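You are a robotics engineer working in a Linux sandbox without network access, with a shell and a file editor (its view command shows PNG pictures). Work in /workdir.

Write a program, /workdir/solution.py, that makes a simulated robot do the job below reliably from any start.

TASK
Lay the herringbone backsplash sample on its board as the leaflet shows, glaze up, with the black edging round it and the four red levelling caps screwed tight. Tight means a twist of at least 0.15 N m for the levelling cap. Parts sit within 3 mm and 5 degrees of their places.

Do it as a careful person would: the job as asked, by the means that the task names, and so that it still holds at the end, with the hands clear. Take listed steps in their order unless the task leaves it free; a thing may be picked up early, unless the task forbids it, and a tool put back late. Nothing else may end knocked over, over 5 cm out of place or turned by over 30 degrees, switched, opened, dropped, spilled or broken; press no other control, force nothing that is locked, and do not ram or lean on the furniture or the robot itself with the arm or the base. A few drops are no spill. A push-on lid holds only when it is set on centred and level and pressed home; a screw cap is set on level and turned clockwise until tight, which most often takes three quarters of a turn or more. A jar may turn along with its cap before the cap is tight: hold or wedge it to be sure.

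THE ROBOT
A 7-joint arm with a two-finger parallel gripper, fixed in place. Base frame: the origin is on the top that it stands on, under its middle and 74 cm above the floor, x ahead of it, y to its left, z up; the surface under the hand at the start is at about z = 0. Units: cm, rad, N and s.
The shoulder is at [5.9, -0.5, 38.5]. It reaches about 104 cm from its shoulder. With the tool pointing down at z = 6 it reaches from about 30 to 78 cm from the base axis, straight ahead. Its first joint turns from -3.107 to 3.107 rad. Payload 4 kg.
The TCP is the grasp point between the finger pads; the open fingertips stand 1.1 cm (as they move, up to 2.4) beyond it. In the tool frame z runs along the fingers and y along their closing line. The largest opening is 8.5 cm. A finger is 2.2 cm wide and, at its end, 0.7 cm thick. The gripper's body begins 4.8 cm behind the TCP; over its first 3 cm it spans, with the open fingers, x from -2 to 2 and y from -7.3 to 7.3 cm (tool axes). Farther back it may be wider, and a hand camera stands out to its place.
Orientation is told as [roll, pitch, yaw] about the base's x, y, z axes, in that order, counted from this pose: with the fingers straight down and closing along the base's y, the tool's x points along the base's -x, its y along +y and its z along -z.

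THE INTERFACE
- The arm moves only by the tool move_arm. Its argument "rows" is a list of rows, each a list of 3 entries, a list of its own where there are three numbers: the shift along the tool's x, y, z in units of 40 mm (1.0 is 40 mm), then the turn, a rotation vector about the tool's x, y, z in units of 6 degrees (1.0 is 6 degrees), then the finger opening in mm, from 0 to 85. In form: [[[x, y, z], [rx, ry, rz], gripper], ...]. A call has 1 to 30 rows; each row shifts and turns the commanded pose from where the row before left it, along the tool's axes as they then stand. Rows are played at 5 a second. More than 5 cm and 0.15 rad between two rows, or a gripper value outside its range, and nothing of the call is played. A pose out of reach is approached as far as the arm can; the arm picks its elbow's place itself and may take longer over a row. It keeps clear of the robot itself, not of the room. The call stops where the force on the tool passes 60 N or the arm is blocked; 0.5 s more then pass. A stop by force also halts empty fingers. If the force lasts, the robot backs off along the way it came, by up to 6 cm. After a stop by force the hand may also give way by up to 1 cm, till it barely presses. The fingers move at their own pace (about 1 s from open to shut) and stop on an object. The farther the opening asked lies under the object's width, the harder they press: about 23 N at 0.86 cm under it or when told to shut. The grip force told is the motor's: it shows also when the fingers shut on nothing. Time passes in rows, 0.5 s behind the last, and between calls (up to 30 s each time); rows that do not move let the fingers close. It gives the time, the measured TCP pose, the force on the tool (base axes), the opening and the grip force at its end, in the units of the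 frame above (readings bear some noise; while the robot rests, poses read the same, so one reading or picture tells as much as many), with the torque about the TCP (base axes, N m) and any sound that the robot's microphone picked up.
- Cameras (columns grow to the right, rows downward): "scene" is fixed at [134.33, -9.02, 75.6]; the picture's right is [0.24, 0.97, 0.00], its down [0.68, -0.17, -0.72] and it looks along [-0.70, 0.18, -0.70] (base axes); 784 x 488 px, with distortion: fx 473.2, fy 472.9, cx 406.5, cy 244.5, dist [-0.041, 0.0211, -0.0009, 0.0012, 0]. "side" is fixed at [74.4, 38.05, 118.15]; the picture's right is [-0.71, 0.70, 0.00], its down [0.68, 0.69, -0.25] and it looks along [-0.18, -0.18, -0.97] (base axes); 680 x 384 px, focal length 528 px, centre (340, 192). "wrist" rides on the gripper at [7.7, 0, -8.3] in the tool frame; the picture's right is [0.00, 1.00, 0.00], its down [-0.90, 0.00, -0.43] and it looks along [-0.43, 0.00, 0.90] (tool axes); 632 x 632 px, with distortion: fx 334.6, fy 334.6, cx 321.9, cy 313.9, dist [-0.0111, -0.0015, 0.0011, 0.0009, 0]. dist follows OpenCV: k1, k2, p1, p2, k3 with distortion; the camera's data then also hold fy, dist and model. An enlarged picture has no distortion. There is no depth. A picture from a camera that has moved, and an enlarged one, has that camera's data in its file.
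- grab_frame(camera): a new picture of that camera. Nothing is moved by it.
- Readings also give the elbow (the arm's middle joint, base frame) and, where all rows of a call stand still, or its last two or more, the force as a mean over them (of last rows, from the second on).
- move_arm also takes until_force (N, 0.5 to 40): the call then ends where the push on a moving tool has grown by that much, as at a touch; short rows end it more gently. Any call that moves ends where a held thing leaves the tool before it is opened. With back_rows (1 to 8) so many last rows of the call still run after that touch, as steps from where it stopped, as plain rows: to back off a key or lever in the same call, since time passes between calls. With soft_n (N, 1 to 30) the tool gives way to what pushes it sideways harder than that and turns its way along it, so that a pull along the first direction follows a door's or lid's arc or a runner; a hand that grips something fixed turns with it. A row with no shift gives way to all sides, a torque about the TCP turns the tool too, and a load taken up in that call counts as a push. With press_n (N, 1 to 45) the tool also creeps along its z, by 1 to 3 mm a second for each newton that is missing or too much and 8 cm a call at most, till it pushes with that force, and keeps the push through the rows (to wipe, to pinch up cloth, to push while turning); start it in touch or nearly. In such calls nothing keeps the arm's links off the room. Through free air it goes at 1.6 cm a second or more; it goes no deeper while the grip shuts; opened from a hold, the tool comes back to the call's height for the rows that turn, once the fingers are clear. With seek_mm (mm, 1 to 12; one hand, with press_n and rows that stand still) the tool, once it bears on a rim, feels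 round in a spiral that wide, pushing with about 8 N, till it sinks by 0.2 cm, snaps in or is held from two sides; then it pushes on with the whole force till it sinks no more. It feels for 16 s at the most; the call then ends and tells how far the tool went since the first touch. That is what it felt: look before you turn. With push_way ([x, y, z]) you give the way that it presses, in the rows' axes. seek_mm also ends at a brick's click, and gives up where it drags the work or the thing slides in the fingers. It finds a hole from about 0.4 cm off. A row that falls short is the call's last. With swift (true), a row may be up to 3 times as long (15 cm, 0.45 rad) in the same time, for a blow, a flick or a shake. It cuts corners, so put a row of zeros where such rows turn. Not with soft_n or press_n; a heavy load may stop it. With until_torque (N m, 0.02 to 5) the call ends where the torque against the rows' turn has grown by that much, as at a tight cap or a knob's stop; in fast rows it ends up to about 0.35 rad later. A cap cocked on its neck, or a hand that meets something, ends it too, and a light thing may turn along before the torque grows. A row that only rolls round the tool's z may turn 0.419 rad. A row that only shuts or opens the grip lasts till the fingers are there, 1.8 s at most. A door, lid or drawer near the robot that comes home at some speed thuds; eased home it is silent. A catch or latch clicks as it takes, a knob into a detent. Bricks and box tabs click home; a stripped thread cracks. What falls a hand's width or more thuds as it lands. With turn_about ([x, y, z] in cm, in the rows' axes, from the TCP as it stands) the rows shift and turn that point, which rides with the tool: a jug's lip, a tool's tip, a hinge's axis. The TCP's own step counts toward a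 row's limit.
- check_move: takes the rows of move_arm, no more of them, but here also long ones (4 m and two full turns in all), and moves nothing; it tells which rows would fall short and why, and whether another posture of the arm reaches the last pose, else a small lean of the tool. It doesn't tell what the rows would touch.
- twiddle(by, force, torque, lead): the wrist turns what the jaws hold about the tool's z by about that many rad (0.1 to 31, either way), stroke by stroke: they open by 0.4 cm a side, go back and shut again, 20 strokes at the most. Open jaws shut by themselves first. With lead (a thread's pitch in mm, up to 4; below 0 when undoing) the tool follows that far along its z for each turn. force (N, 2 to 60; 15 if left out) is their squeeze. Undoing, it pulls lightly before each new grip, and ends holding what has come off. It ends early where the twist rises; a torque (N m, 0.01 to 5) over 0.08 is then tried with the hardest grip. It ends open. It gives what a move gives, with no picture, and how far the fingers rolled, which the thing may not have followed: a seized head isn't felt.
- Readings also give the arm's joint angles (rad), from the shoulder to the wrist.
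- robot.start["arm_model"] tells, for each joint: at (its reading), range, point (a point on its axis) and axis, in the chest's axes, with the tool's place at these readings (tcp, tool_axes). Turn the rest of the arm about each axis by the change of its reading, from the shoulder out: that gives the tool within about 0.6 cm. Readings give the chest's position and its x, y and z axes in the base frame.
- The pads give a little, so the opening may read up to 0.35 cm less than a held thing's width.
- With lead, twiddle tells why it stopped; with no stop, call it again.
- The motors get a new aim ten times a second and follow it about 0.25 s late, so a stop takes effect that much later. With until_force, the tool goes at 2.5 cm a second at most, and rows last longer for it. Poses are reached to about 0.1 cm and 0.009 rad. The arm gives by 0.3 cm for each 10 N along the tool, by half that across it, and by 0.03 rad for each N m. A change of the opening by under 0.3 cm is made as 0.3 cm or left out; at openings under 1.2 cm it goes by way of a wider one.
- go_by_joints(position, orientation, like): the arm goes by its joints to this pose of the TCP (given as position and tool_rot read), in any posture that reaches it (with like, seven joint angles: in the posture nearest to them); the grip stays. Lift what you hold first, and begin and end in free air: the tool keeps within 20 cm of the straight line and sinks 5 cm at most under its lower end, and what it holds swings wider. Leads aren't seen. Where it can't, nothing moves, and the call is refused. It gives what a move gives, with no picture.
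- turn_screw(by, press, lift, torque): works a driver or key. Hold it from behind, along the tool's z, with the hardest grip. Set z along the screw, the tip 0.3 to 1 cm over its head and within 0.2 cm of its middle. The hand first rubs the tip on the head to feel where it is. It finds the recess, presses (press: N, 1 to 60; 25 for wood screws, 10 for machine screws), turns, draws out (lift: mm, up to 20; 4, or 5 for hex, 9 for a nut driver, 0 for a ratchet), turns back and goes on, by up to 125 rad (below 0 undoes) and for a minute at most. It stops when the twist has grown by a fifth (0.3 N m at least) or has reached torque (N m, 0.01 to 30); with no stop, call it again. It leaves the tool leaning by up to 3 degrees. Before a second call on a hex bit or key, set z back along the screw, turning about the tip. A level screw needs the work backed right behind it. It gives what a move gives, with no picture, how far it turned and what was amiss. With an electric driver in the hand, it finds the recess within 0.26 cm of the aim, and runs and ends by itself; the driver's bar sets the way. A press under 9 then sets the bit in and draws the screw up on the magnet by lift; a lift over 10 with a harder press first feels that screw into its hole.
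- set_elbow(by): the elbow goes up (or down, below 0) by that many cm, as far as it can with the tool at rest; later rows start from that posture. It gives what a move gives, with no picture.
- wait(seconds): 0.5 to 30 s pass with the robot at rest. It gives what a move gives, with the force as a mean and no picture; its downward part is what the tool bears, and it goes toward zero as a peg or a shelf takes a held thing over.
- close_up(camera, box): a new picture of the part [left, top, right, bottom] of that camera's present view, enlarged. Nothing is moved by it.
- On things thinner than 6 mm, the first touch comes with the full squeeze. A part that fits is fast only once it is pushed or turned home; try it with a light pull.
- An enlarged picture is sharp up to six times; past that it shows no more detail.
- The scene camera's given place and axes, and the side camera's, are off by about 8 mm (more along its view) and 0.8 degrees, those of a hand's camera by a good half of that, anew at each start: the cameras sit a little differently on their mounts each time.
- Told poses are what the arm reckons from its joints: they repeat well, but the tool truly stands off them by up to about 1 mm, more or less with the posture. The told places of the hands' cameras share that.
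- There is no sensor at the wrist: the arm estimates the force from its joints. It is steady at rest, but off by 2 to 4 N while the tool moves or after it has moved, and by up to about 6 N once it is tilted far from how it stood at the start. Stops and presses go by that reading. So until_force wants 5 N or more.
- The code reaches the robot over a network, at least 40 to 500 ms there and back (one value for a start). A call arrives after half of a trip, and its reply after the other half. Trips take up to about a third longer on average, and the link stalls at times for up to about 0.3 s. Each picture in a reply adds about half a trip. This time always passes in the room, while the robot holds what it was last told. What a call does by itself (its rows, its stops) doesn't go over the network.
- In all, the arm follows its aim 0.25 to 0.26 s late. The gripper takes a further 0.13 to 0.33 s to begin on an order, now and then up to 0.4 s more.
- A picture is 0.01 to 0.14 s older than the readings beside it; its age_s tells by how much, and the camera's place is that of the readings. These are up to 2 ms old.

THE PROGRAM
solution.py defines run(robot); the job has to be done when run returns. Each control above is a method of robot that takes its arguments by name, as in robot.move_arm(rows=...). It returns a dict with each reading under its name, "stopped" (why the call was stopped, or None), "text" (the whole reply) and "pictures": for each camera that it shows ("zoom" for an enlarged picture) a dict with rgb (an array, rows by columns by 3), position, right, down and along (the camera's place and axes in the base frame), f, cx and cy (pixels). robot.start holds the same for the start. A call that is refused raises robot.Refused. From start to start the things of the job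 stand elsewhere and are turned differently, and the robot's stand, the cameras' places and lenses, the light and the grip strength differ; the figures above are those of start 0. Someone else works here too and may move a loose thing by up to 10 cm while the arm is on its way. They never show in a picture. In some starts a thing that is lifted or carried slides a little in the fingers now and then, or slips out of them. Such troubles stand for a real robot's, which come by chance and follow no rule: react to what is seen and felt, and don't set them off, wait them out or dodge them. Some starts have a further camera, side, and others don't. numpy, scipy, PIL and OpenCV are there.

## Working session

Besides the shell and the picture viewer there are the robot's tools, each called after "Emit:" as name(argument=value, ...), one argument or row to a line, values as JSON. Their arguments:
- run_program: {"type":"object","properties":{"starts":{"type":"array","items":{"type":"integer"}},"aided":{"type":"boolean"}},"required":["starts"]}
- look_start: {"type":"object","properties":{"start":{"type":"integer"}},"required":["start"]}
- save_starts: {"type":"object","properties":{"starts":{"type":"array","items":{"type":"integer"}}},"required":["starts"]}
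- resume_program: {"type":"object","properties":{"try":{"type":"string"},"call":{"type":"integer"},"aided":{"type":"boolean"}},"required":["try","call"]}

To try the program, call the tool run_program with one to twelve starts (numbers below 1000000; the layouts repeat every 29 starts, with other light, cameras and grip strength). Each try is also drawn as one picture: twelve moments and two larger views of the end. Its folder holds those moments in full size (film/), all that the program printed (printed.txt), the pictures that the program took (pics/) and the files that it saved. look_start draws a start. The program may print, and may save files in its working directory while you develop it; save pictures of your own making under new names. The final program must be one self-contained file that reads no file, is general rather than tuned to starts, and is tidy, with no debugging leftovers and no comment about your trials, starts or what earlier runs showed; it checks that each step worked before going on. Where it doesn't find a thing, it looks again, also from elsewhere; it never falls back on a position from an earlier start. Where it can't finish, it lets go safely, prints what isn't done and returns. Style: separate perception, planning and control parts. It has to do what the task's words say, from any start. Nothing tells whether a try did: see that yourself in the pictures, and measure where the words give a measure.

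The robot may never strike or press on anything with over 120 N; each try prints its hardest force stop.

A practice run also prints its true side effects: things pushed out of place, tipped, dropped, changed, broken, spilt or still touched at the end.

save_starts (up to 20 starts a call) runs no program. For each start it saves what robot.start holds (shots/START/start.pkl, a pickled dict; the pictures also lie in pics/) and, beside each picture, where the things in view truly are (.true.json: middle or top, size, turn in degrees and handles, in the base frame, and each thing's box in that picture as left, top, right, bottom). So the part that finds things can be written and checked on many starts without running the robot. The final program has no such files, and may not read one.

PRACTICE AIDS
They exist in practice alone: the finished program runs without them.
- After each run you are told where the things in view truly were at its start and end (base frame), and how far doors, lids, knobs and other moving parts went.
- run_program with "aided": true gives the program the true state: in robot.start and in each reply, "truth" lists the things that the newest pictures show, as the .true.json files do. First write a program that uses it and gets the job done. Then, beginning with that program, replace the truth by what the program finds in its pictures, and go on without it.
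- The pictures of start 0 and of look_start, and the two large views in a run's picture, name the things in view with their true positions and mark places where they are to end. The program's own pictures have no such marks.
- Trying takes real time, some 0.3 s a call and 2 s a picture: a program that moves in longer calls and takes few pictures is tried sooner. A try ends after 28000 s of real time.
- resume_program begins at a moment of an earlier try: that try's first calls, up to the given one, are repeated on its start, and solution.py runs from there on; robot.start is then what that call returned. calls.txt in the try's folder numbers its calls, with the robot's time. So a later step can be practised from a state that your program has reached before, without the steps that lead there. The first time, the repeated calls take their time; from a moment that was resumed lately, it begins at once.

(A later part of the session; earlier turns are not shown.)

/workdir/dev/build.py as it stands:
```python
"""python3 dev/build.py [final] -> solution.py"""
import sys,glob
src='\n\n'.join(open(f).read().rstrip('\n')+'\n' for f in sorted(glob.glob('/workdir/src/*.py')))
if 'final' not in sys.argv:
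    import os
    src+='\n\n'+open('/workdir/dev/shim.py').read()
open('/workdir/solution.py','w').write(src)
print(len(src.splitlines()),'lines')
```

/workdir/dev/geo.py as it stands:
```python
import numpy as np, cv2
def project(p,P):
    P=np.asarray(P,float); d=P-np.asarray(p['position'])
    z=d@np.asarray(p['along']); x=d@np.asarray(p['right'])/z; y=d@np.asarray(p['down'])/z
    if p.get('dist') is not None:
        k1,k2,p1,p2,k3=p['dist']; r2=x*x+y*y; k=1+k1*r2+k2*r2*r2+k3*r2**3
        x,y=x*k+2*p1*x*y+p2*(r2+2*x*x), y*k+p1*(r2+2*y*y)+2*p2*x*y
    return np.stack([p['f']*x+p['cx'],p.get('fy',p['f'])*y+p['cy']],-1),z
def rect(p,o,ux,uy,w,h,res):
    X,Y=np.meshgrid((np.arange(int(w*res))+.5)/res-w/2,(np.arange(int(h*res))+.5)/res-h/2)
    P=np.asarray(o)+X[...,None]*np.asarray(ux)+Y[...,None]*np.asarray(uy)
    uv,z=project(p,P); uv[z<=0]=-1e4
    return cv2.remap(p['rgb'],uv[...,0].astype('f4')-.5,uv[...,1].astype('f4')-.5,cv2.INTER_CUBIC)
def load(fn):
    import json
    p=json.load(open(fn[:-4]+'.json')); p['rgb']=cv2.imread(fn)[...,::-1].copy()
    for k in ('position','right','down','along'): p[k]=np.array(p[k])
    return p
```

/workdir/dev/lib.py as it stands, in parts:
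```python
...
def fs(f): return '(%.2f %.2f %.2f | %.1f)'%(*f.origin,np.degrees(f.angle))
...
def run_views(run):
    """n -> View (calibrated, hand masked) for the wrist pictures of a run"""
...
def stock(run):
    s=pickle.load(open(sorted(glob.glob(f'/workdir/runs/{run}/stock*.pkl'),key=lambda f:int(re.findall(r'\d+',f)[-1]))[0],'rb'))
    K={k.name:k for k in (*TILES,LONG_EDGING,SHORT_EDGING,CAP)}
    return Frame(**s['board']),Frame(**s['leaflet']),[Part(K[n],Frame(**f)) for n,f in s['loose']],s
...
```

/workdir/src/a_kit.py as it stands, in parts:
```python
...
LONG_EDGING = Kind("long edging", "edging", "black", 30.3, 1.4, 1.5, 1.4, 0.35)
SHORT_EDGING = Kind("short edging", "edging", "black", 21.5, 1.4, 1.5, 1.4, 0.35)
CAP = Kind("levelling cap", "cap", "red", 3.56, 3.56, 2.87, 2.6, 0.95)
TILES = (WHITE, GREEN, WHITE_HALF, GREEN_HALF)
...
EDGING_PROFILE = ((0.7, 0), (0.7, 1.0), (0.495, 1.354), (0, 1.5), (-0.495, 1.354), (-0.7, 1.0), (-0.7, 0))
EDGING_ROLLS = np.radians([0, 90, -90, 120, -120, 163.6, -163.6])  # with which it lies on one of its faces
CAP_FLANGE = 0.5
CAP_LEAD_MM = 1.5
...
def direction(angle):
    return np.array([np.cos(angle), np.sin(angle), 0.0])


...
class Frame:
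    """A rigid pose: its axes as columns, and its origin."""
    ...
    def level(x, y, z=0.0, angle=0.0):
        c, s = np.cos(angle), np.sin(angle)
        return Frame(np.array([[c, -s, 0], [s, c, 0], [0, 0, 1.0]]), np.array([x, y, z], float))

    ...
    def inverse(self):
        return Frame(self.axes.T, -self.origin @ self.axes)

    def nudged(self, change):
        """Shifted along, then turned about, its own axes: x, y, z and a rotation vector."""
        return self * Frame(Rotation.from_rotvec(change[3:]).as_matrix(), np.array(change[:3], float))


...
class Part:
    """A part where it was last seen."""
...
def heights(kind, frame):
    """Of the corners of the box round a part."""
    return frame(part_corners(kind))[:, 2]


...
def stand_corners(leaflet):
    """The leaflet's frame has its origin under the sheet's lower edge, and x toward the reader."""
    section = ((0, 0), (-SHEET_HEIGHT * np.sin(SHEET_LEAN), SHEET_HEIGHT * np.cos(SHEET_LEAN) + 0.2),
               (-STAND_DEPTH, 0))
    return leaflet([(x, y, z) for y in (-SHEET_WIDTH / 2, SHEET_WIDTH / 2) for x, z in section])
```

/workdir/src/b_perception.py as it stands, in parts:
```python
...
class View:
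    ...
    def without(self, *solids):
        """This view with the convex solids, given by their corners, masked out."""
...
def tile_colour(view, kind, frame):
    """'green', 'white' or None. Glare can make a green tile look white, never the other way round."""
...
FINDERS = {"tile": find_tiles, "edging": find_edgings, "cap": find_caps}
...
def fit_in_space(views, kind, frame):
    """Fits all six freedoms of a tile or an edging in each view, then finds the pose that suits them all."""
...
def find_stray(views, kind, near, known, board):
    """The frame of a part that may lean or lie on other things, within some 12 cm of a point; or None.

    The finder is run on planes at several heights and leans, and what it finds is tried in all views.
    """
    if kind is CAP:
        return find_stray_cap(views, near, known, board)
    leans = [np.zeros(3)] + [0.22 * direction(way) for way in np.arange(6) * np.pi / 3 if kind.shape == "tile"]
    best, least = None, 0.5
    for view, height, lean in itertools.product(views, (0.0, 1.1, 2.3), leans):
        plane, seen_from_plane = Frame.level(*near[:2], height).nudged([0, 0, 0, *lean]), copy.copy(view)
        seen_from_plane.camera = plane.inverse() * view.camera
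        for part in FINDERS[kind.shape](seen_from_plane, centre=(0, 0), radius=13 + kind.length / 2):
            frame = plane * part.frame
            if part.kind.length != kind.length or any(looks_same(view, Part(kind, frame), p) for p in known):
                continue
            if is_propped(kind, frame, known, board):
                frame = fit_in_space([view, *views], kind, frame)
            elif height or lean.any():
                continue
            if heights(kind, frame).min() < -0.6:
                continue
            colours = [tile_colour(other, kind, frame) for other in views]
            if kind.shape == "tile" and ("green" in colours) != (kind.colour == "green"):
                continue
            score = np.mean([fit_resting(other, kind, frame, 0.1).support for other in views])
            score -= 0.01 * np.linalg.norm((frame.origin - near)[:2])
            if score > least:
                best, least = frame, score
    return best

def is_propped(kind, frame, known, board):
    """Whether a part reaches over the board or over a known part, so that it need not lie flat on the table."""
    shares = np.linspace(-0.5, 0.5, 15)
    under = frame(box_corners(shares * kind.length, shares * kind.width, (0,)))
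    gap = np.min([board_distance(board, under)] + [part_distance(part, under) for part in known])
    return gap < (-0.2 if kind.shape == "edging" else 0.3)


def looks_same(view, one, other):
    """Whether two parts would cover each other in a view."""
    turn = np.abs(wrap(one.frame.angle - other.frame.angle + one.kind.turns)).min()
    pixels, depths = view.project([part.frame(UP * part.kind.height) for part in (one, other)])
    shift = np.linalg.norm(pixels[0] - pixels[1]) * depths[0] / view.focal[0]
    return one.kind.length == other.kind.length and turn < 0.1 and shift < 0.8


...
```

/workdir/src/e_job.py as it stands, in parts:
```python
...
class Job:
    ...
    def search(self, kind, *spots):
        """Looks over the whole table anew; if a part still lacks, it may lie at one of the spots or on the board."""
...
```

```bash
cd /workdir && python3 - <<'E'
p='src/b_perception.py'; s=open(p).read()
old=s[s.index("    leans = [np.zeros(3)] + [0.22"):s.index("            colours = [tile_colour(other, kind, frame)")]
new='''
    def is_known(view, frame):
        return any(looks_same(view, Part(kind, frame), other) for other in known)

    leans = [np.zeros(3)] + [0.22 * direction(way) for way in np.arange(6) * np.pi / 3 if kind.shape == "tile"]
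    best, least = None, 0.5
    for view, height, lean in itertools.product(views, (0.0, 1.1, 2.3), leans):
        plane, seen_from_plane = Frame.level(*near[:2], height).nudged([0, 0, 0, *lean]), copy.copy(view)
        seen_from_plane.camera = plane.inverse() * view.camera
        for part in FINDERS[kind.shape](seen_from_plane, centre=(0, 0), radius=13 + kind.length / 2):
            frame = plane * part.frame
            if part.kind.length != kind.length or is_known(view, frame):
                continue
            if is_propped(kind, frame, known, board):
                frame = fit_in_space([view, *views], kind, frame)
            elif height or lean.any():
                continue
            if heights(kind, frame).min() < -0.6 or is_known(view, frame):
                continue
'''
s=s.replace(old,new); open(p,'w').write(s)
E
sed -n '/^def find_stray(/,/^def is_propped/p' src/b_perception.py; python3 dev/build.py; cat dev/lib.py
```

```text
def find_stray(views, kind, near, known, board):
    """The frame of a part that may lean or lie on other things, within some 12 cm of a point; or None.

    The finder is run on planes at several heights and leans, and what it finds is tried in all views.
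    """
    if kind is CAP:
        return find_stray_cap(views, near, known, board)

    def is_known(view, frame):
        return any(looks_same(view, Part(kind, frame), other) for other in known)

    leans = [np.zeros(3)] + [0.22 * direction(way) for way in np.arange(6) * np.pi / 3 if kind.shape == "tile"]
    best, least = None, 0.5
    for view, height, lean in itertools.product(views, (0.0, 1.1, 2.3), leans):
        plane, seen_from_plane = Frame.level(*near[:2], height).nudged([0, 0, 0, *lean]), copy.copy(view)
        seen_from_plane.camera = plane.inverse() * view.camera
        for part in FINDERS[kind.shape](seen_from_plane, centre=(0, 0), radius=13 + kind.length / 2):
            frame = plane * part.frame
            if part.kind.length != kind.length or is_known(view, frame):
                continue
            if is_propped(kind, frame, known, board):
                frame = fit_in_space([view, *views], kind, frame)
            elif height or lean.any():
                continue
            if heights(kind, frame).min() < -0.6 or is_known(view, frame):
                continue
            colours = [tile_colour(other, kind, frame) for other in views]
            if kind.shape == "tile" and ("green" in colours) != (kind.colour == "green"):
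                continue
            score = np.mean([fit_resting(other, kind, frame, 0.1).support for other in views])
            score -= 0.01 * np.linalg.norm((frame.origin - near)[:2])
            if score > least:
                best, least = frame, score
    return best


def is_propped(kind, frame, known, board):
2419 lines
import glob,sys,time
sys.path.insert(0,'/workdir/dev')
for _f in sorted(glob.glob('/workdir/src/*.py')): exec(compile(open(_f).read(),_f,'exec'))
import geo,truth
NAMES={'white tile':WHITE,'green tile':GREEN,'white half tile':WHITE_HALF,'green half tile':GREEN_HALF,'long black edging':LONG_EDGING,'short black edging':SHORT_EDGING}
def true_parts(s):
    out=[]
    for t in truth.things(s%29):
        if t['name'] in NAMES: out.append(Part(NAMES[t['name']],Frame.level(*t['centre'][:2],0,np.radians(t['yaw']))))
    return out
def true_board(s):
    t=[t for t in truth.things(s%29) if 'board' in t['name']][0]
    return Frame.level(*t['centre'][:2],0,np.radians(t['yaw']))*Frame.level(*-RIM_MIDDLE)
def hand_view(p,opening=8.5):
    v=View(p)
    mount=Frame(np.column_stack([[0,1,0],[-.9029,0,-.4298],[-.4298,0,.9029]]),np.array([7.7,0,-8.35]))
    v.tool=v.told*mount.inverse()
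    return v.without(*[v.tool(s) for s in hand_solids(opening)])
def fs(f): return '(%.2f %.2f %.2f | %.1f)'%(*f.origin,np.degrees(f.angle))
import pickle,re,os
def run_views(run):
    """n -> View (calibrated, hand masked) for the wrist pictures of a run"""
    d=f'/workdir/runs/{run}'; st=sorted(glob.glob(d+'/stock*.pkl')); err=pickle.load(open(st[0],'rb'))['error'] if st else np.zeros(6)
    calls=[(int(m[1]),float(m[2])) for m in re.finditer(r'#(\d+) pic wrist w([\d.]+)',open(d+'/log.txt').read())]
    files=[f for f in sorted(glob.glob(d+'/pics/*_wrist.png'),key=lambda f:int(os.path.basename(f).split('_')[0])) if not os.path.basename(f).startswith('000')]
    class Lazy(dict):
        def __missing__(self,n):
            i=[c[0] for c in calls].index(n); v=hand_view(geo.load(files[i]),calls[i][1]); v.camera=v.told.nudged(err); v.n=n; return v
    L=Lazy(); L.ns=[c[0] for c in calls]; L.widths=dict(calls); assert len(files)==len(calls),(len(files),len(calls)); return L
def stock(run):
    s=pickle.load(open(sorted(glob.glob(f'/workdir/runs/{run}/stock*.pkl'),key=lambda f:int(re.findall(r'\d+',f)[-1]))[0],'rb'))
    K={k.name:k for k in (*TILES,LONG_EDGING,SHORT_EDGING,CAP)}
    return Frame(**s['board']),Frame(**s['leaflet']),[Part(K[n],Frame(**f)) for n,f in s['loose']],s
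def draw_fit(view,kind,frame,size=300,pad=1.2):
    eye=frame.local(view.camera.origin); P=cap_outline(eye) if kind is CAP else box_outline(kind,eye)
    c=view.project(frame(part_corners(kind,pad)))[0]; lo,hi=c.min(0),c.max(0); z=size/(hi-lo).max()
    M=np.array([[z,0,-lo[0]*z],[0,z,-lo[1]*z]]); im=view.rgb*(0.6+0.4*(view.open[...,None]>0))
    im=cv2.warpAffine(im.astype(np.uint8)[...,::-1].copy(),M,(size,size),flags=cv2.INTER_CUBIC)
    for pts,_ in P:
        for u in view.project(frame(pts[[0,3,6]]))[0]: cv2.circle(im,tuple(np.rint((u-lo)*z).astype(int).tolist()),1,(255,0,255),-1)
    return im

def resumed_views(run,base):
    """n -> View for a resumed run (pictures aligned from the end)"""
    d=f'/workdir/runs/{run}'; err=stock(base)[3]['error']
    calls=[(int(m[1]),float(m[2])) for m in re.finditer(r'#(\d+) pic wrist w([\d.]+)',open(d+'/log.txt').read())]
    files=sorted(glob.glob(d+'/pics/*_wrist.png'),key=lambda f:int(os.path.basename(f).split('_')[0]))
    out={}
    for (n,w),f in zip(calls[::-1],files[::-1]):
        v=hand_view(geo.load(f),w); v.camera=v.told.nudged(err); v.n=n; v.file=f; out[n]=v
    return out
```

Emit:
resume_program(
  try="023_start2914",
  call=335,
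)

```text
start 2914: the program ran to its end; ended at 1336 s after 442 calls; force stops 0; side effects: none; picture: runs/030_start2914/film.png
truly, at the start (base frame, cm): tile sample board middle [52.3, 17.8, 2.1], turned 132.0 degrees; white half tile middle [62.6, 33.4, 0.5], turned -140.0 degrees; white tile middle [85.3, 8.1, 0.5], turned -47.0 degrees; white tile middle [97.2, -5.2, 0.5], turned -144.0 degrees; white tile middle [77.5, 4.3, 0.5], turned 148.0 degrees; white tile middle [75.6, -28.0, 0.5], turned 122.0 degrees; white half tile middle [41.7, 38.9, 0.5], turned -176.0 degrees; green tile middle [62.2, -18.4, 0.5], turned 154.0 degrees; green half tile middle [34.7, 31.5, 0.5], turned 125.0 degrees; green tile middle [89.7, -21.0, 0.5], turned 52.0 degrees; green tile middle [66.5, -0.6, 0.5], turned 46.0 degrees; green half tile middle [30.4, 25.9, 0.5], turned 141.0 degrees; green tile middle [74.0, -11.0, 0.5], turned 93.0 degrees; short black edging middle [29.0, 43.0, 0.8], turned 130.0 degrees; short black edging middle [21.6, 49.1, 0.8], turned 125.0 degrees; long black edging middle [18.7, 60.8, 0.8], turned 133.0 degrees
truly, at the end (base frame, cm): tile sample board middle [52.3, 17.8, 2.1], turned 132.0 degrees; white half tile middle [59.0, 23.9, 2.1], turned -138.0 degrees; white tile middle [52.7, 10.9, 2.1], turned 43.0 degrees; white tile middle [45.7, 26.4, 2.1], turned -137.0 degrees; white tile middle [60.3, 10.5, 2.1], turned -138.0 degrees; white tile middle [53.4, 26.0, 2.1], turned -138.0 degrees; white half tile middle [47.0, 13.0, 2.1], turned -139.0 degrees; green tile middle [64.5, 17.9, 2.1], turned 132.0 degrees; green half tile middle [51.7, 31.9, 2.1], turned 133.0 degrees; green tile middle [41.6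, 19.0, 2.1], turned -47.0 degrees; green tile middle [56.9, 18.3, 2.1], turned -48.0 degrees; green half tile middle [54.3, 5.1, 2.1], turned 132.0 degrees; green tile middle [49.3, 18.6, 2.1], turned 133.0 degrees; short black edging middle [43.1, 28.9, 2.4], turned 132.0 degrees; short black edging middle [62.5, 7.5, 2.4], turned 132.0 degrees; long black edging middle [44.3, 10.5, 2.4], turned 42.0 degrees
Not done: levelling cap at (-8.1, 5.4) on the board
Not done: levelling cap at (8.1, 5.4) on the board
Not done: levelling cap at (-8.1, -5.4) on the board
Not done: levelling cap at (8.1, -5.4) on the board
```

```bash
cd /workdir; grep -E "measure_roll ->|FAKED|left the tool|^ *!|next_move|find_stray|touch ->" runs/030_start2914/log.txt | cut -c1-170; echo; for r in $(grep -l "find_stray" runs/01[789]*/log.txt runs/023*/log.txt); do echo $r; grep -E "> trace|find_stray" $r | cut -c1-130; done
```

```text
  = find_stray  -> (28.03 44.02 -0.00|40.7) 
  = measure_roll -> -1.571 
  FAKED roll flip
 = next_move  -> SHIFT short edging(28.03 44.02 0.00|40.7)* hold<0.00 -0.83 3.05 h0.00 p-0.00 r0.35> o3.1 -> (27.80 44.29 0.61|40.7 lean1.050) c50.3 
  = find_stray  -> (27.30 44.78 -0.00|40.7) 
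  = measure_roll -> -2.855 
 = next_move  -> SHIFT short edging(27.30 44.78 0.00|40.7)* hold<0.00 0.83 3.05 h0.00 p-0.00 r-0.35> o3.1 -> (27.53 44.52 0.61|40.7 lean1.050) c50.3 
  ! pick the part did not lie between the fingers as it should
 ! carry the part did not lie between the fingers as it should
  = find_stray  -> (27.48 44.69 0.00|40.7) 
  = measure_roll -> -2.855 
 = next_move  -> SHIFT short edging(27.48 44.69 0.00|40.7)* hold<1.50 0.83 3.05 h-0.00 p-0.00 r-0.35> o3.1 -> (27.71 44.42 0.61|40.7 lean1.050) c52.5 
  ! pick the part did not lie between the fingers as it should
 ! carry the part did not lie between the fingers as it should
  = find_stray  -> (27.60 44.68 -0.00|40.6) 
  = measure_roll -> -2.855 
 = next_move  -> SHIFT short edging(27.60 44.68 0.00|40.6)* hold<0.00 0.83 3.05 h0.00 p-0.00 r-0.35> o3.1 -> (27.82 44.42 0.61|40.6 lean1.050) c52.9 
  ! pick the part did not lie between the fingers as it should
 ! carry the part did not lie between the fingers as it should
  = find_stray  -> (27.75 44.68 -0.00|40.5) 
  = measure_roll -> -2.855 
 = next_move  -> SHIFT short edging(27.75 44.68 0.00|40.5)* hold<0.00 0.83 3.05 h0.00 p-0.00 r-0.35> o3.1 -> (27.98 44.42 0.61|40.5 lean1.050) c51.6 
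  ! pick the part did not lie between the fingers as it should
 ! carry the part did not lie between the fingers as it should
  = find_stray  -> (27.72 44.77 0.00|40.8) 
  = measure_roll -> -2.855 
 = next_move  -> LAY short edging(21.56 49.20 -0.00|35.1) hold<0.00 0.00 2.77 h0.00 p-0.00 r0.00> o2.8 -> (62.33 7.71 1.60|42.3) c1.2 
 = next_move  -> LAY short edging(21.54 49.17 -0.00|35.1) hold<0.00 0.00 2.77 h0.00 p-0.00 r0.00> o2.8 -> (62.33 7.71 1.60|42.3) c1.2 
   = touch -> -0.043 
   = touch -> -0.053 
  = find_stray  -> (27.84 44.64 0.00|40.1) 
  = measure_roll -> -2.855 
 = next_move  -> None 
  = find_stray  -> None 
  = find_stray  -> (27.80 44.65 -0.00|40.2) 
  = measure_roll -> -2.855 
 = next_move  -> SHIFT short edging(27.80 44.65 0.00|40.2)* hold<0.00 0.83 3.05 h0.00 p-0.00 r-0.35> o3.1 -> (28.03 44.38 0.61|40.2 lean1.050) c50.3 
  ! pick the part did not lie between the fingers as it should
 ! carry the part did not lie between the fingers as it should
  = find_stray  -> (27.97 44.61 0.00|39.9) 
  = measure_roll -> -2.855 
 = next_move  -> SHIFT short edging(27.97 44.61 0.00|39.9)* hold<1.50 0.83 3.05 h-0.00 p-0.00 r-0.35> o3.1 -> (28.20 44.34 0.61|39.9 lean1.050) c52.5 
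  ! pick the part did not lie between the fingers as it should
 ! carry the part did not lie between the fingers as it should
  = find_stray  -> (28.17 44.59 0.00|40.1) 
  = measure_roll -> -2.855 
 = next_move  -> SHIFT short edging(28.17 44.59 0.00|40.1)* hold<0.00 0.83 3.05 h0.00 p-0.00 r-0.35> o3.1 -> (28.39 44.32 0.61|40.1 lean1.050) c52.9 
  ! pick the part did not lie between the fingers as it should
 ! carry the part did not lie between the fingers as it should
  = find_stray  -> (28.25 44.56 -0.00|40.2) 
  = measure_roll -> -2.855 
 = next_move  -> SHIFT short edging(28.25 44.56 0.00|40.2)* hold<0.00 0.83 3.05 h0.00 p-0.00 r-0.35> o3.1 -> (28.47 44.29 0.61|40.2 lean1.050) c51.6 
  ! pick the part did not lie between the fingers as it should
 ! carry the part did not lie between the fingers as it should
  = find_stray  -> (28.36 44.50 0.00|40.0) 
  = measure_roll -> -2.855 
 = next_move  -> None 
  = find_stray  -> (28.34 44.51 0.00|40.3) 
  = measure_roll -> -2.855 
 = next_move  -> SHIFT short edging(28.34 44.51 0.00|40.3)* hold<0.00 0.83 3.05 h0.00 p-0.00 r-0.35> o3.1 -> (28.57 44.25 0.61|40.3 lean1.050) c50.3 
  = find_stray  -> None 
  = find_stray  -> (28.88 43.90 -0.00|40.2) 
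  = measure_roll -> -1.571 
 = next_move  -> SHIFT short edging(28.88 43.90 0.00|40.2)* hold<0.00 0.83 3.05 h0.00 p-0.00 r-0.35> o3.1 -> (29.11 43.63 0.61|40.2 lean1.050) c50.3 
  = find_stray  -> None 
  = find_stray  -> (28.99 43.82 -0.00|40.2) 
  = measure_roll -> -1.571 
 = next_move  -> SHIFT short edging(28.99 43.82 0.00|40.2)* hold<0.00 0.83 3.05 h0.00 p-0.00 r-0.35> o3.1 -> (29.22 43.55 0.61|40.2 lean1.050) c50.3 
  = find_stray  -> (29.86 42.76 0.00|40.2) 
  = measure_roll -> 0.000 
 = next_move  -> LAY short edging(29.85 42.75 0.00|39.9) hold<0.00 0.00 2.77 h0.00 p-0.00 r0.00> o2.8 -> (43.01 28.94 1.60|42.3) c0.4 
   = touch -> -0.063 
   = touch -> -0.073 

runs/017_start2031/log.txt
 > trace  white half tile(40.40 39.41 1.60|0.0)* <40.39 39.41 7.59 h0.69 p0.00 r-0.00>
  = find_stray  -> (38.06 41.88 -0.10|-5.7 lean0.083) [4.2s]
 > trace  green tile(69.26 14.40 1.60|0.0)* <70.66 12.84 7.48 h-0.84 p0.00 r-0.00>
  = find_stray  -> (70.62 7.41 1.13|127.8 lean0.227) [4.1s]
 > trace  green tile(67.72 22.98 1.60|138.8)* <67.77 22.99 5.22 h-0.72 p0.01 r0.00>
  = find_stray  -> (67.99 22.79 1.90|138.7 lean0.068) [4.4s]
runs/017_start2040/log.txt
 > trace  white tile(57.31 28.02 1.60|-134.8)* <57.28 27.99 5.37 h0.80 p-0.00 r0.00>
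  = find_stray  -> (57.14 27.88 1.84|45.8 lean0.075) [2.9s]
 > trace  white tile(57.42 12.84 1.60|-134.8)* <57.37 12.88 5.34 h0.79 p-0.00 r-0.00>
  = find_stray  -> (57.17 12.63 2.00|45.9 lean0.056) [4.0s]
 > trace  long edging(21.82 -53.04 -0.00|44.8)* <22.04 -52.85 6.32 h-2.36 p0.10 r0.00>
  = find_stray  -> None 
  = find_stray  -> None 
runs/017_start2052/log.txt
 > trace  white half tile(64.27 26.08 1.60|131.9)* <64.35 26.14 5.48 h0.74 p-0.00 r0.00>
  = find_stray  -> (64.78 25.69 1.91|41.6 lean0.065) [2.4s]
 > trace  green tile(62.11 20.56 1.60|131.9)* <62.20 20.60 5.34 h-0.84 p0.00 r0.00>
  = find_stray  -> (62.34 20.28 1.99|131.7 lean0.075) [7.2s]
 > trace  long edging(20.94 -53.08 0.00|47.6)* <21.04 -53.06 6.30 h-2.31 p0.10 r-0.00>
  = find_stray  -> None 
  = find_stray  -> (20.25 -54.12 0.44|47.7 lean0.026) 
 > trace  long edging(20.25 -54.12 0.44|47.7 lean0.026)* <20.39 -53.99 6.29 h-2.31 p0.02 r-0.00>
  = find_stray  -> None 
  = find_stray  -> (20.22 -54.05 0.68|47.9 lean0.005) 
 > trace  long edging(20.23 -54.05 0.68|47.9)* <20.44 -53.98 6.25 h-2.30 p-0.00 r-0.00>
  = find_stray  -> None 
  = find_stray  -> (20.22 -54.09 0.52|47.8 lean0.029) 
 > trace  long edging(20.22 -54.09 0.52|47.8 lean0.029)* <20.90 34.89 42.01 h1.17 p0.20 r-0.00>
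  = find_stray  -> None 
  = find_stray  -> None 
runs/017_start2055/log.txt
 > trace  green tile(70.06 21.80 1.60|138.7)* <70.10 21.85 5.32 h-0.72 p0.00 r0.00>
  = find_stray  -> (70.08 21.83 1.65|138.7 lean0.041) [4.3s]
runs/018_start2904/log.txt
 > trace  white half tile(44.48 45.18 1.60|0.0)* <44.48 45.18 7.55 h0.02 p0.00 r0.00>
  = find_stray  -> (44.48 45.20 0.11|-0.4 lean0.052) [3.1s]
 > trace  green tile(58.12 19.21 1.60|0.0)* <58.12 19.21 7.55 h-0.79 p-0.00 r-0.00>
  = find_stray  -> (57.75 18.74 1.93|133.8 lean0.016) [7.5s]
 > trace  green half tile(50.88 32.70 1.60|0.0)* <50.88 32.69 7.56 h0.81 p-0.00 r0.00>
  = find_stray  -> (43.99 32.60 0.52|45.1 lean0.410) [4.0s]
 > trace  levelling cap(56.47 9.62 2.60|-15.0)* <56.50 9.62 8.75 h2.45 p-0.01 r0.00>
 > trace  levelling cap(56.47 9.62 2.60|-15.0)* <56.47 9.79 8.93 h2.45 p-0.01 r0.00>
 > trace  levelling cap(56.47 9.62 2.60|-15.0)* <56.45 9.90 9.02 h2.45 p-0.01 r0.00>
 > trace  levelling cap(56.47 9.62 2.60|-15.0)* <56.42 9.99 9.16 h2.45 p-0.01 r0.00>
 > trace  levelling cap(56.47 9.62 2.60|-15.0)* <56.28 10.04 9.24 h2.45 p-0.01 r-0.01>
runs/018_start2905/log.txt
 > trace  green tile(58.92 26.19 1.60|135.0)* <59.02 26.21 5.36 h-0.79 p-0.00 r-0.00>
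  = find_stray  -> (59.14 26.06 1.87|135.1 lean0.047) [4.8s]
 > trace  green tile(35.89 26.03 1.60|0.0)* <37.38 24.56 7.46 h-0.79 p0.00 r-0.01>
  = find_stray  -> (38.19 24.12 2.17|135.7 lean0.127) [6.3s]
runs/019_start2909/log.txt
 > trace  green half tile(34.66 27.34 1.60|0.0)* <34.67 27.35 7.49 h0.88 p-0.00 r0.00>
  = find_stray  -> (34.48 28.02 -0.26|142.7 lean0.101) [3.1s]
runs/019_start2910/log.txt
 > trace  white tile(69.18 -20.08 1.60|0.0)* <70.94 -18.94 7.60 h0.57 p0.00 r-0.00>
  = find_stray  -> (70.14 -26.39 0.81|3.6 lean0.125) [3.4s]
 > trace  white tile(70.14 -26.39 0.81|3.6 lean0.125)* <68.01 -26.82 3.14 h0.06 p0.02 r0.12>
  = find_stray  -> (70.57 -28.06 0.13|9.9 lean0.031) [3.6s]
 > trace  green tile(74.58 -1.12 1.60|0.0)* <74.58 -1.11 7.48 h-0.96 p-0.00 r-0.00>
  = find_stray  -> (74.43 -1.22 -0.07|123.7 lean0.071) [3.7s]
 > trace  green tile(74.43 -1.22 0.00|123.7)* <74.43 -1.22 2.44 h-0.98 p-0.00 r0.00>
  = find_stray  -> (74.40 -1.19 -0.01|124.1 lean0.032) [3.8s]
runs/019_start2911/log.txt
 > trace  white tile(76.84 -0.55 1.60|0.0)* <76.83 -0.56 7.48 h-0.80 p0.00 r0.01>
  = find_stray  -> (76.71 -0.61 0.01|134.2 lean0.048) [4.0s]
runs/023_start2914/log.txt
 > trace  short edging(28.85 42.96 1.60|0.0)* <28.85 42.96 7.87 h0.70 p-0.00 r-0.00>
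  = find_stray  -> (28.02 44.07 0.11|40.7 lean0.007) 
runs/023_start2917/log.txt
 > trace  white tile(75.48 1.80 1.60|0.0)* <75.48 1.79 7.56 h-0.76 p-0.00 r0.00>
  = find_stray  -> (75.49 1.78 0.05|136.7 lean0.017) [4.4s]
 > trace  white tile(48.08 25.61 1.60|0.0)* <48.07 25.60 4.90 h0.78 p0.00 r0.00>
  = find_stray  -> (48.04 25.54 1.56|44.9 lean0.015) [3.7s]
 > trace  white half tile(50.01 12.24 1.60|0.0)* <50.01 12.23 7.48 h0.78 p0.00 r0.00>
  = find_stray  -> (49.65 11.99 1.93|129.5 lean0.076) [2.4s]
 > trace  green half tile(53.80 31.54 1.60|0.0)* <53.79 31.55 5.85 h0.78 p-0.00 r-0.01>
  = find_stray  -> (53.94 31.40 2.01|133.9 lean0.128) [3.5s]
 > trace  short edging(36.59 31.57 1.60|0.0)* <36.59 31.55 7.92 h0.87 p0.01 r0.00>
  = find_stray  -> (34.85 33.10 0.15|51.6 lean0.006) 
runs/023_start2918/log.txt
 > trace  green tile(56.44 -19.85 1.60|0.0)* <57.87 -21.37 7.44 h-0.81 p0.00 r0.00>
  = find_stray  -> (56.62 -19.89 -0.09|127.2 lean0.023) [2.7s]
runs/023_start2919/log.txt
 > trace  green tile(34.35 25.22 1.60|135.8)* <34.36 25.15 5.38 h-0.77 p0.00 r0.00>
  = find_stray  -> (34.39 25.21 1.62|135.4 lean0.084) [6.0s]
```

```bash
cd /workdir && python3 - <<'E'
p='src/a_kit.py'; s=open(p).read()
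old='EDGING_ROLLS = np.radians([0, 90, -90, 120, -120, 163.6, -163.6])  # with which it lies on one of its faces\n'
new='''# The rolls with which an edging lies on one of its faces, counted the way round that is easier to undo.
EDGING_ROLLS = np.radians([0, 90, -90, 120, -120, 196.4, -196.4])
'''
assert old in s
open(p,'w').write(s.replace(old,new))
E
python3 dev/build.py; grep -n "\.roll" src/*.py | cut -c1-170
```

```text
2420 lines
src/a_kit.py:194:        return self.frame.lean > 0.1 if self.kind is CAP else self.roll != 0
src/a_kit.py:203:        return CAP.width if self.is_upturned else self.kind.grip_width + 0.3 * (self.roll != 0)
src/b_perception.py:99:        return np.roll(image, (-round(across * self.scale), -round(along * self.scale)), axis=(0, 1))
src/b_perception.py:228:        rise = sum(np.roll(profile, -k, axis=1) - np.roll(profile, k, axis=1) for k in (1, 2, 3)) / 3
src/b_perception.py:588:        for first, second in zip(hull, np.roll(hull, -1)):
src/c_planning.py:225:    skew = SKEW * np.sign(edging.roll)
src/c_planning.py:236:    return [*edging_righting_holds(part), *((cost + 50, hold) for cost, hold in usual)] if part.roll else usual
src/c_planning.py:263:        edge = Frame.level(0, np.sign(part.roll) * part.kind.width / 2)
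src/c_planning.py:264:        return edge.nudged([0, 0, 0, -np.sign(part.roll) * ROLL_BACK, 0, 0]) * edge.inverse()
src/e_job.py:214:                    part.roll = self.measure_roll(part) if on_table else None
```

Emit:
resume_program(
  try="023_start2914",
  call=335,
)

```text
start 2914: the program ran to its end; ended at 873 s after 159 calls; force stops 0; side effects: none; picture: runs/031_start2914/film.png
truly, at the start (base frame, cm): tile sample board middle [52.3, 17.8, 2.1], turned 132.0 degrees; white half tile middle [62.6, 33.4, 0.5], turned -140.0 degrees; white tile middle [85.3, 8.1, 0.5], turned -47.0 degrees; white tile middle [97.2, -5.2, 0.5], turned -144.0 degrees; white tile middle [77.5, 4.3, 0.5], turned 148.0 degrees; white tile middle [75.6, -28.0, 0.5], turned 122.0 degrees; white half tile middle [41.7, 38.9, 0.5], turned -176.0 degrees; green tile middle [62.2, -18.4, 0.5], turned 154.0 degrees; green half tile middle [34.7, 31.5, 0.5], turned 125.0 degrees; green tile middle [89.7, -21.0, 0.5], turned 52.0 degrees; green tile middle [66.5, -0.6, 0.5], turned 46.0 degrees; green half tile middle [30.4, 25.9, 0.5], turned 141.0 degrees; green tile middle [74.0, -11.0, 0.5], turned 93.0 degrees; short black edging middle [29.0, 43.0, 0.8], turned 130.0 degrees; short black edging middle [21.6, 49.1, 0.8], turned 125.0 degrees; long black edging middle [18.7, 60.8, 0.8], turned 133.0 degrees
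truly, at the end (base frame, cm): tile sample board middle [52.3, 17.8, 2.1], turned 132.0 degrees; white half tile middle [59.0, 23.9, 2.1], turned -138.0 degrees; white tile middle [52.7, 10.9, 2.1], turned 43.0 degrees; white tile middle [45.7, 26.4, 2.1], turned -137.0 degrees; white tile middle [60.3, 10.5, 2.1], turned -138.0 degrees; white tile middle [53.4, 26.0, 2.1], turned -138.0 degrees; white half tile middle [47.0, 13.0, 2.1], turned -139.0 degrees; green tile middle [64.5, 17.9, 2.1], turned 132.0 degrees; green half tile middle [51.7, 31.9, 2.1], turned 133.0 degrees; green tile middle [41.6, 19.0, 2.1], turned -47.0 degrees; green tile middle [56.9, 18.3, 2.1], turned -48.0 degrees; green half tile middle [54.3, 5.1, 2.1], turned 132.0 degrees; green tile middle [49.3, 18.6, 2.1], turned 133.0 degrees; short black edging middle [62.5, 7.6, 2.4], turned 132.0 degrees; short black edging middle [43.0, 28.9, 2.4], turned 132.0 degrees; long black edging middle [44.3, 10.5, 2.4], turned 42.0 degrees
Not done: levelling cap at (-8.1, 5.4) on the board
Not done: levelling cap at (8.1, 5.4) on the board
Not done: levelling cap at (-8.1, -5.4) on the board
Not done: levelling cap at (8.1, -5.4) on the board
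```

```bash
cd /workdir; grep -E "measure_roll ->|FAKED|left the tool|^ *!|next_move|find_stray|touch ->" runs/031_start2914/log.txt | cut -c1-130; ls dev/t*.py | xargs grep -l "find_stray"
```

```text
  = find_stray  -> (28.00 44.03 -0.00|40.6) 
  = measure_roll -> -1.571 
  FAKED roll flip
 = next_move  -> SHIFT short edging(28.00 44.03 0.00|40.6)* hold<0.00 -0.83 3.05 h0.00 p-0.00 r0.35> o3.1 -> (27.78 44.30 0.61|40.
  ! pick the part did not lie between the fingers as it should
 ! carry the part did not lie between the fingers as it should
  = find_stray  -> (27.85 44.32 0.00|40.5) 
  = measure_roll -> -2.094 
 = next_move  -> SHIFT short edging(27.85 44.32 0.00|40.5)* hold<1.50 0.83 3.05 h-0.00 p-0.00 r-0.35> o3.1 -> (28.08 44.05 0.61|40
  = find_stray  -> None 
  = find_stray  -> (28.19 44.00 -0.00|39.9) 
  = measure_roll -> -1.571 
 = next_move  -> SHIFT short edging(28.19 44.00 0.00|39.9)* hold<0.00 0.83 3.05 h0.00 p-0.00 r-0.35> o3.1 -> (28.41 43.73 0.61|39.
  = find_stray  -> (29.12 42.95 -0.00|40.0) 
  = measure_roll -> 0.000 
 = next_move  -> LAY short edging(29.14 42.90 -0.00|39.8) hold<0.00 0.00 2.77 h0.00 p-0.00 r0.00> o2.8 -> (62.33 7.71 1.60|42.3) c
   = touch -> -0.053 
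   = touch -> -0.043 
 = next_move  -> LAY short edging(21.56 49.14 -0.00|35.1) hold<0.00 0.00 2.77 h0.00 p-0.00 r0.00> o2.8 -> (43.01 28.94 1.60|42.3) 
 = next_move  -> LAY short edging(21.49 49.15 0.00|35.1) hold<0.00 0.00 2.77 h0.00 p-0.00 r0.00> o2.8 -> (43.01 28.94 1.60|42.3) c
   = touch -> -0.033 
   = touch -> -0.053 
dev/t25.py
```

```bash
cd /workdir && sed -n '330,400p' runs/030_start2914/calls.txt | cut -c1-110; grep -nE "^ *#(4[0-9]|5[0-9]|6[0-2]) " runs/030_start2914/log.txt | cut -c1-100; cat dev/t25.py
```

```text
330 596.1 s move_arm
331 598.0 s move_arm
332 598.2 s grab_frame
333 601.0 s move_arm
334 603.0 s set_elbow
335 603.2 s grab_frame
336 604.5 s wait
337 604.7 s grab_frame
338 608.1 s move_arm
339 609.4 s set_elbow
340 609.6 s grab_frame
341 613.4 s move_arm
342 613.6 s grab_frame
343 615.1 s move_arm
344 615.4 s grab_frame
345 617.1 s move_arm
346 617.3 s grab_frame
347 619.7 s move_arm
348 619.9 s grab_frame
349 621.9 s move_arm
350 622.1 s grab_frame
351 623.9 s move_arm
352 624.0 s grab_frame
353 626.6 s move_arm
354 626.8 s grab_frame
355 628.7 s move_arm
356 628.9 s grab_frame
357 630.8 s move_arm
358 631.0 s grab_frame
359 646.1 s move_arm
360 647.8 s wait
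361 647.9 s grab_frame
362 651.5 s move_arm
363 653.3 s set_elbow
364 653.5 s grab_frame
365 655.9 s move_arm
366 656.1 s grab_frame
367 656.4 s grab_frame
368 656.6 s close_up
369 660.9 s move_arm
370 663.9 s set_elbow
371 664.0 s grab_frame
372 664.3 s grab_frame
373 664.6 s close_up
374 669.1 s move_arm
375 671.0 s move_arm
376 673.9 s move_arm
377 675.4 s move_arm
378 677.1 s move_arm
379 679.6 s move_arm
380 680.4 s move_arm
381 684.3 s move_arm
382 685.6 s move_arm
383 687.4 s move_arm
384 689.1 s move_arm
385 691.1 s move_arm
386 693.2 s set_elbow
387 695.0 s move_arm
388 695.3 s grab_frame
389 698.1 s move_arm
390 698.4 s grab_frame
391 701.8 s move_arm
392 702.0 s grab_frame
393 702.4 s grab_frame
394 702.7 s close_up
395 706.9 s move_arm
396 708.7 s set_elbow
397 708.9 s grab_frame
398 709.2 s grab_frame
399 709.5 s close_up
400 714.0 s move_arm
59:   #40 move_ t675 <28.57 43.42 3.01 h0.71 p-0.00 r0.35> F[1.3, 1.6, 0.5] M0.12 w1.44 q3 0.09 q7 0
61:   #41 move_ t677 <28.63 43.35 8.13 h0.71 p-0.00 r0.35> F[0.8, -0.9, -0.1] M-0.19 w1.44 q3 0.18 q
62:   #42 move_ t680 <26.36 45.93 7.89 h0.71 p0.00 r-0.70> F[0.2, 1.1, -1.9] M-0.23 w1.44 q3 0.89 q7
64:   #43 move_ t680 <26.34 45.99 7.63 h0.71 p0.00 r-0.70> F[-1.3, 0.9, -1.3] M-0.04 w1.44 q3 0.88 q
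65:   #44 move_ t684 <26.40 45.94 2.65 h0.71 p0.00 r-0.70> F[-0.3, 2.2, -0.9] M-0.10 w1.44 q3 0.84 q
66:   #45 move_ t686 <26.37 45.95 2.75 h0.71 p0.00 r-0.70> F[-0.7, 0.0, 1.5] M-0.06 w1.92 q3 0.84 q7
67:   #46 move_ t687 <25.29 47.17 2.91 h0.71 p0.00 r-0.70> F[-1.2, 1.9, -1.6] M-0.20 w1.92 q3 0.84 q
69:  #47 move_ t689 <25.33 47.16 8.02 h0.71 p0.00 r-0.70> F[-1.1, 2.2, -1.4] M-0.34 w1.92 q3 0.88 q7
70:  #48 move_ t691 <28.19 46.29 22.55 h0.71 p-0.00 r0.00> F[1.2, 0.6, -0.2] M-0.15 w1.92 q3 0.72 q7
71:  #49 set_e t693 <28.18 46.29 22.52 h0.71 p-0.00 r-0.00> F[0.2, 0.4, -0.2] M-0.06 w1.92 q3 0.14 q
72:  #50 move_ t695 <28.19 46.28 22.51 h0.71 p-0.00 r-0.00> F[0.3, 0.5, -0.3] M-0.07 w8.52 q3 0.15 q
73:  #51 pic wrist w8.52
74:  #52 move_ t698 <26.45 46.75 22.49 h1.91 p0.00 r0.00> F[1.7, 0.7, -0.2] M-0.02 w8.52 q3 -0.19 q7
75:  #53 pic wrist w8.52
78:   #54 move_ t702 <24.49 42.28 9.69 h0.71 p-0.00 r-0.00> F[0.4, 0.3, 0.2] M0.10 w8.52 q3 0.11 q7 
79:   #55 pic wrist w8.52
80:   #56 pic wrist w8.52
81:   #57 zoom [286, 365, 365, 445]
82:   #58 move_ t707 <30.62 45.38 9.67 h2.85 p-0.00 r-0.00> F[-0.1, 1.2, 0.4] M-0.06 w8.52 q3 -0.44 
83:   #59 set_e t709 <30.57 45.41 9.68 h2.85 p-0.00 r-0.00> F[0.4, 1.0, 0.5] M-0.09 w8.52 q3 -0.10 q
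84:   #60 pic wrist w8.52
85:   #61 pic wrist w8.52
86:   #62 zoom [408, 309, 495, 395]
from lib import *
import re
run='020_start2908'; d=f'/workdir/runs/{run}'
board,leaf,loose,st=stock('019_start2908')
L=open(d+'/log.txt').read().split('\n')
calls=[(int(m[1]),float(m[2])) for m in re.finditer(r'#(\d+) pic wrist w([\d.]+)','\n'.join(L))]
files=sorted(glob.glob(d+'/pics/*_wrist.png'),key=lambda f:int(os.path.basename(f).split('_')[0]))[-len(calls):]
def view(n):
    i=[c[0] for c in calls].index(n); v=hand_view(geo.load(files[i]),calls[i][1]); v.camera=v.told.nudged(st['error']); return v
pics=[];near=None;k=0
for l in L:
    m=re.search(r'#(\d+) pic wrist',l)
    if m: pics.append(int(m[1]))
    if '= find_stray' in l:
        p=np.array([float(x) for x in re.findall(r'-?\d+\.\d+',l)[:3]])
        t=time.time(); f=find_stray_cap([view(n) for n in pics[-2:]],p,[],board)
        print(pics[-2:],l.strip()[17:],'=>',f and (f.origin.round(2),round(f.lean,2)),'%.1fs'%(time.time()-t)); k+=1
        if k>17: break
```

```bash
cd /workdir && echo '{"base":"023_start2914","laid":13,"upto":14,"strays":[[27.3,44.78,40.7]],"faults":{},"rolls":[]}' > dev/scenario.json && cat > dev/t31.py <<'E'
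# regression of find_stray on logged tile strays
from lib import *
K={k.name:k for k in (*TILES,LONG_EDGING,SHORT_EDGING,CAP)}
for run in sys.argv[1:]:
    board,leaf,loose,st=stock(run); V=run_views(run)
    L=open(f'/workdir/runs/{run}/log.txt').read().split('\n'); pics=[]; laid=[]; loose=list(loose); cur=None
    for l in L:
        m=re.search(r'#(\d+) pic wrist',l)
        if m: pics.append(int(m[1]))
        m=re.search(r'> (carry|slide) +(LAY|SHIFT|SLIDE) (.*?)\((\S+) (\S+) \S+\|(\S+?)[ )].*-> \((\S+) (\S+) (\S+)\|(\S+?)[ )]',l)
        if m:
            p=np.array([float(m[4]),float(m[5])]); loose=[q for q in loose if not(np.linalg.norm(q.frame.origin[:2]-p)<2.0 and q.kind.shape==K[m[3]].shape)]
            cur=Part(K[m[3]],Frame.level(float(m[7]),float(m[8]),float(m[9]),np.radians(float(m[10])))); loose.append(cur)
        if '! carry' in l and cur in loose: loose.remove(cur)
        m=re.search(r'> trace +(.*?)\((\S+) (\S+) (\S+)\|',l)
        if m: kind=K[m[1]]; near=np.array([float(m[i]) for i in (2,3,4)])
        if '= find_stray' in l and kind is not CAP:
            t=time.time(); views=[V[n].without(stand_corners(leaf)) for n in pics[-2:]]
            f=find_stray(views,kind,near,loose,board)
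            print(run,kind.name,l.strip()[17:].split('[')[0],'=>',f and (fs(f),round(f.lean,3)),'%.1fs'%(time.time()-t),flush=True)
E
cd dev && timeout 500 python3 t31.py 017_start2031 017_start2052 018_start2904 018_start2905 019_start2909 019_start2910 019_start2911 023_start2917 023_start2918 023_start2919 2>&1 | tail -40
```

```text
017_start2031 white half tile (38.06 41.88 -0.10|-5.7 lean0.083)  => ('(38.06 41.88 -0.10 | -5.7)', 0.083) 3.1s
017_start2031 green tile (70.62 7.41 1.13|127.8 lean0.227)  => ('(70.62 7.41 1.13 | 127.8)', 0.227) 3.8s
017_start2031 green tile (67.99 22.79 1.90|138.7 lean0.068)  => ('(67.99 22.79 1.90 | 138.7)', 0.068) 4.2s
017_start2052 white half tile (64.78 25.69 1.91|41.6 lean0.065)  => ('(64.78 25.69 1.91 | 41.6)', 0.065) 3.0s
017_start2052 green tile (62.34 20.28 1.99|131.7 lean0.075)  => ('(62.34 20.28 1.99 | 131.7)', 0.075) 6.0s
017_start2052 long edging None => None 0.6s
017_start2052 long edging (20.25 -54.12 0.44|47.7 lean0.026) => ('(20.33 -54.24 0.00 | 48.0)', 0.0) 0.6s
017_start2052 long edging None => None 0.6s
017_start2052 long edging (20.22 -54.05 0.68|47.9 lean0.005) => ('(20.31 -54.27 0.00 | 48.1)', 0.0) 0.5s
017_start2052 long edging None => None 0.5s
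017_start2052 long edging (20.22 -54.09 0.52|47.8 lean0.029) => ('(20.32 -54.25 0.00 | 48.2)', 0.0) 0.6s
017_start2052 long edging None => None 0.6s
017_start2052 long edging None => None 0.6s
018_start2904 white half tile (44.48 45.20 0.11|-0.4 lean0.052)  => ('(44.48 45.21 -0.00 | -0.7)', 0.0) 2.4s
018_start2904 green tile (57.75 18.74 1.93|133.8 lean0.016)  => ('(57.75 18.73 1.97 | 133.8)', 0.025) 5.9s
018_start2904 green half tile (43.99 32.60 0.52|45.1 lean0.410)  => ('(43.99 32.60 0.53 | 45.1)', 0.41) 3.4s
018_start2905 green tile (59.14 26.06 1.87|135.1 lean0.047)  => ('(59.14 26.06 1.87 | 135.1)', 0.047) 3.5s
018_start2905 green tile (38.19 24.12 2.17|135.7 lean0.127)  => ('(38.19 24.12 2.17 | 135.7)', 0.127) 4.7s
019_start2909 green half tile (34.48 28.02 -0.26|142.7 lean0.101)  => ('(34.47 28.03 -0.00 | 143.4)', 0.0) 2.4s
019_start2910 white tile (70.14 -26.39 0.81|3.6 lean0.125)  => ('(70.12 -26.42 0.74 | 4.8)', 0.123) 3.2s
019_start2910 white tile (70.57 -28.06 0.13|9.9 lean0.031)  => ('(70.55 -28.08 0.00 | 9.8)', 0.0) 2.8s
019_start2910 green tile (74.43 -1.22 -0.07|123.7 lean0.071)  => ('(74.39 -1.21 -0.00 | 124.1)', 0.0) 2.6s
019_start2910 green tile (74.40 -1.19 -0.01|124.1 lean0.032)  => None 2.8s
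019_start2911 white tile (76.71 -0.61 0.01|134.2 lean0.048)  => ('(76.66 -0.60 -0.00 | 134.4)', 0.0) 3.0s
023_start2917 white tile (75.49 1.78 0.05|136.7 lean0.017)  => ('(75.47 1.78 0.00 | 136.7)', 0.0) 2.9s
023_start2917 white tile (48.04 25.54 1.56|44.9 lean0.015)  => ('(48.04 25.54 1.56 | 44.9)', 0.019) 3.6s
023_start2917 white half tile (49.65 11.99 1.93|129.5 lean0.076)  => ('(49.65 11.99 1.93 | 129.5)', 0.076) 2.5s
023_start2917 green half tile (53.94 31.40 2.01|133.9 lean0.128)  => ('(53.94 31.40 2.01 | 133.9)', 0.128) 3.5s
023_start2917 short edging (34.85 33.10 0.15|51.6 lean0.006) => ('(34.88 33.04 0.00 | 51.3)', 0.0) 0.5s
023_start2918 green tile (56.62 -19.89 -0.09|127.2 lean0.023)  => ('(56.64 -19.87 -0.00 | 127.4)', 0.0) 2.4s
023_start2919 green tile (34.39 25.21 1.62|135.4 lean0.084)  => ('(34.37 25.18 1.58 | 135.6)', 0.054) 5.8s
```

Emit:
resume_program(
  try="030_start2914",
  call=390,
)

```text
start 2914: the program ran to its end; ended at 997 s after 172 calls; force stops 0; side effects: none; picture: runs/032_start2914/film.png
truly, at the start (base frame, cm): tile sample board middle [52.3, 17.8, 2.1], turned 132.0 degrees; white half tile middle [62.6, 33.4, 0.5], turned -140.0 degrees; white tile middle [85.3, 8.1, 0.5], turned -47.0 degrees; white tile middle [97.2, -5.2, 0.5], turned -144.0 degrees; white tile middle [77.5, 4.3, 0.5], turned 148.0 degrees; white tile middle [75.6, -28.0, 0.5], turned 122.0 degrees; white half tile middle [41.7, 38.9, 0.5], turned -176.0 degrees; green tile middle [62.2, -18.4, 0.5], turned 154.0 degrees; green half tile middle [34.7, 31.5, 0.5], turned 125.0 degrees; green tile middle [89.7, -21.0, 0.5], turned 52.0 degrees; green tile middle [66.5, -0.6, 0.5], turned 46.0 degrees; green half tile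 middle [30.4, 25.9, 0.5], turned 141.0 degrees; green tile middle [74.0, -11.0, 0.5], turned 93.0 degrees; short black edging middle [29.0, 43.0, 0.8], turned 130.0 degrees; short black edging middle [21.6, 49.1, 0.8], turned 125.0 degrees; long black edging middle [18.7, 60.8, 0.8], turned 133.0 degrees
truly, at the end (base frame, cm): tile sample board middle [52.3, 17.8, 2.1], turned 132.0 degrees; white half tile middle [59.0, 23.9, 2.1], turned -138.0 degrees; white tile middle [52.7, 10.9, 2.1], turned 43.0 degrees; white tile middle [45.7, 26.4, 2.1], turned -137.0 degrees; white tile middle [60.3, 10.5, 2.1], turned -138.0 degrees; white tile middle [53.4, 26.0, 2.1], turned -138.0 degrees; white half tile middle [47.0, 13.0, 2.1], turned -139.0 degrees; green tile middle [64.5, 17.9, 2.1], turned 132.0 degrees; green half tile middle [51.7, 31.9, 2.1], turned 133.0 degrees; green tile middle [41.6, 19.0, 2.1], turned -47.0 degrees; green tile middle [56.9, 18.3, 2.1], turned -48.0 degrees; green half tile middle [54.3, 5.1, 2.1], turned 132.0 degrees; green tile middle [49.3, 18.6, 2.1], turned 133.0 degrees; short black edging middle [62.7, 7.6, 2.4], turned 132.0 degrees; short black edging middle [21.6, 49.1, 0.8], turned 125.0 degrees; long black edging middle [44.4, 10.6, 2.4], turned 42.0 degrees
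Not done: short edging at (14.4, 0.2) on the board
Not done: levelling cap at (-8.1, 5.4) on the board
Not done: levelling cap at (8.1, 5.4) on the board
Not done: levelling cap at (-8.1, -5.4) on the board
Not done: levelling cap at (8.1, -5.4) on the board
```

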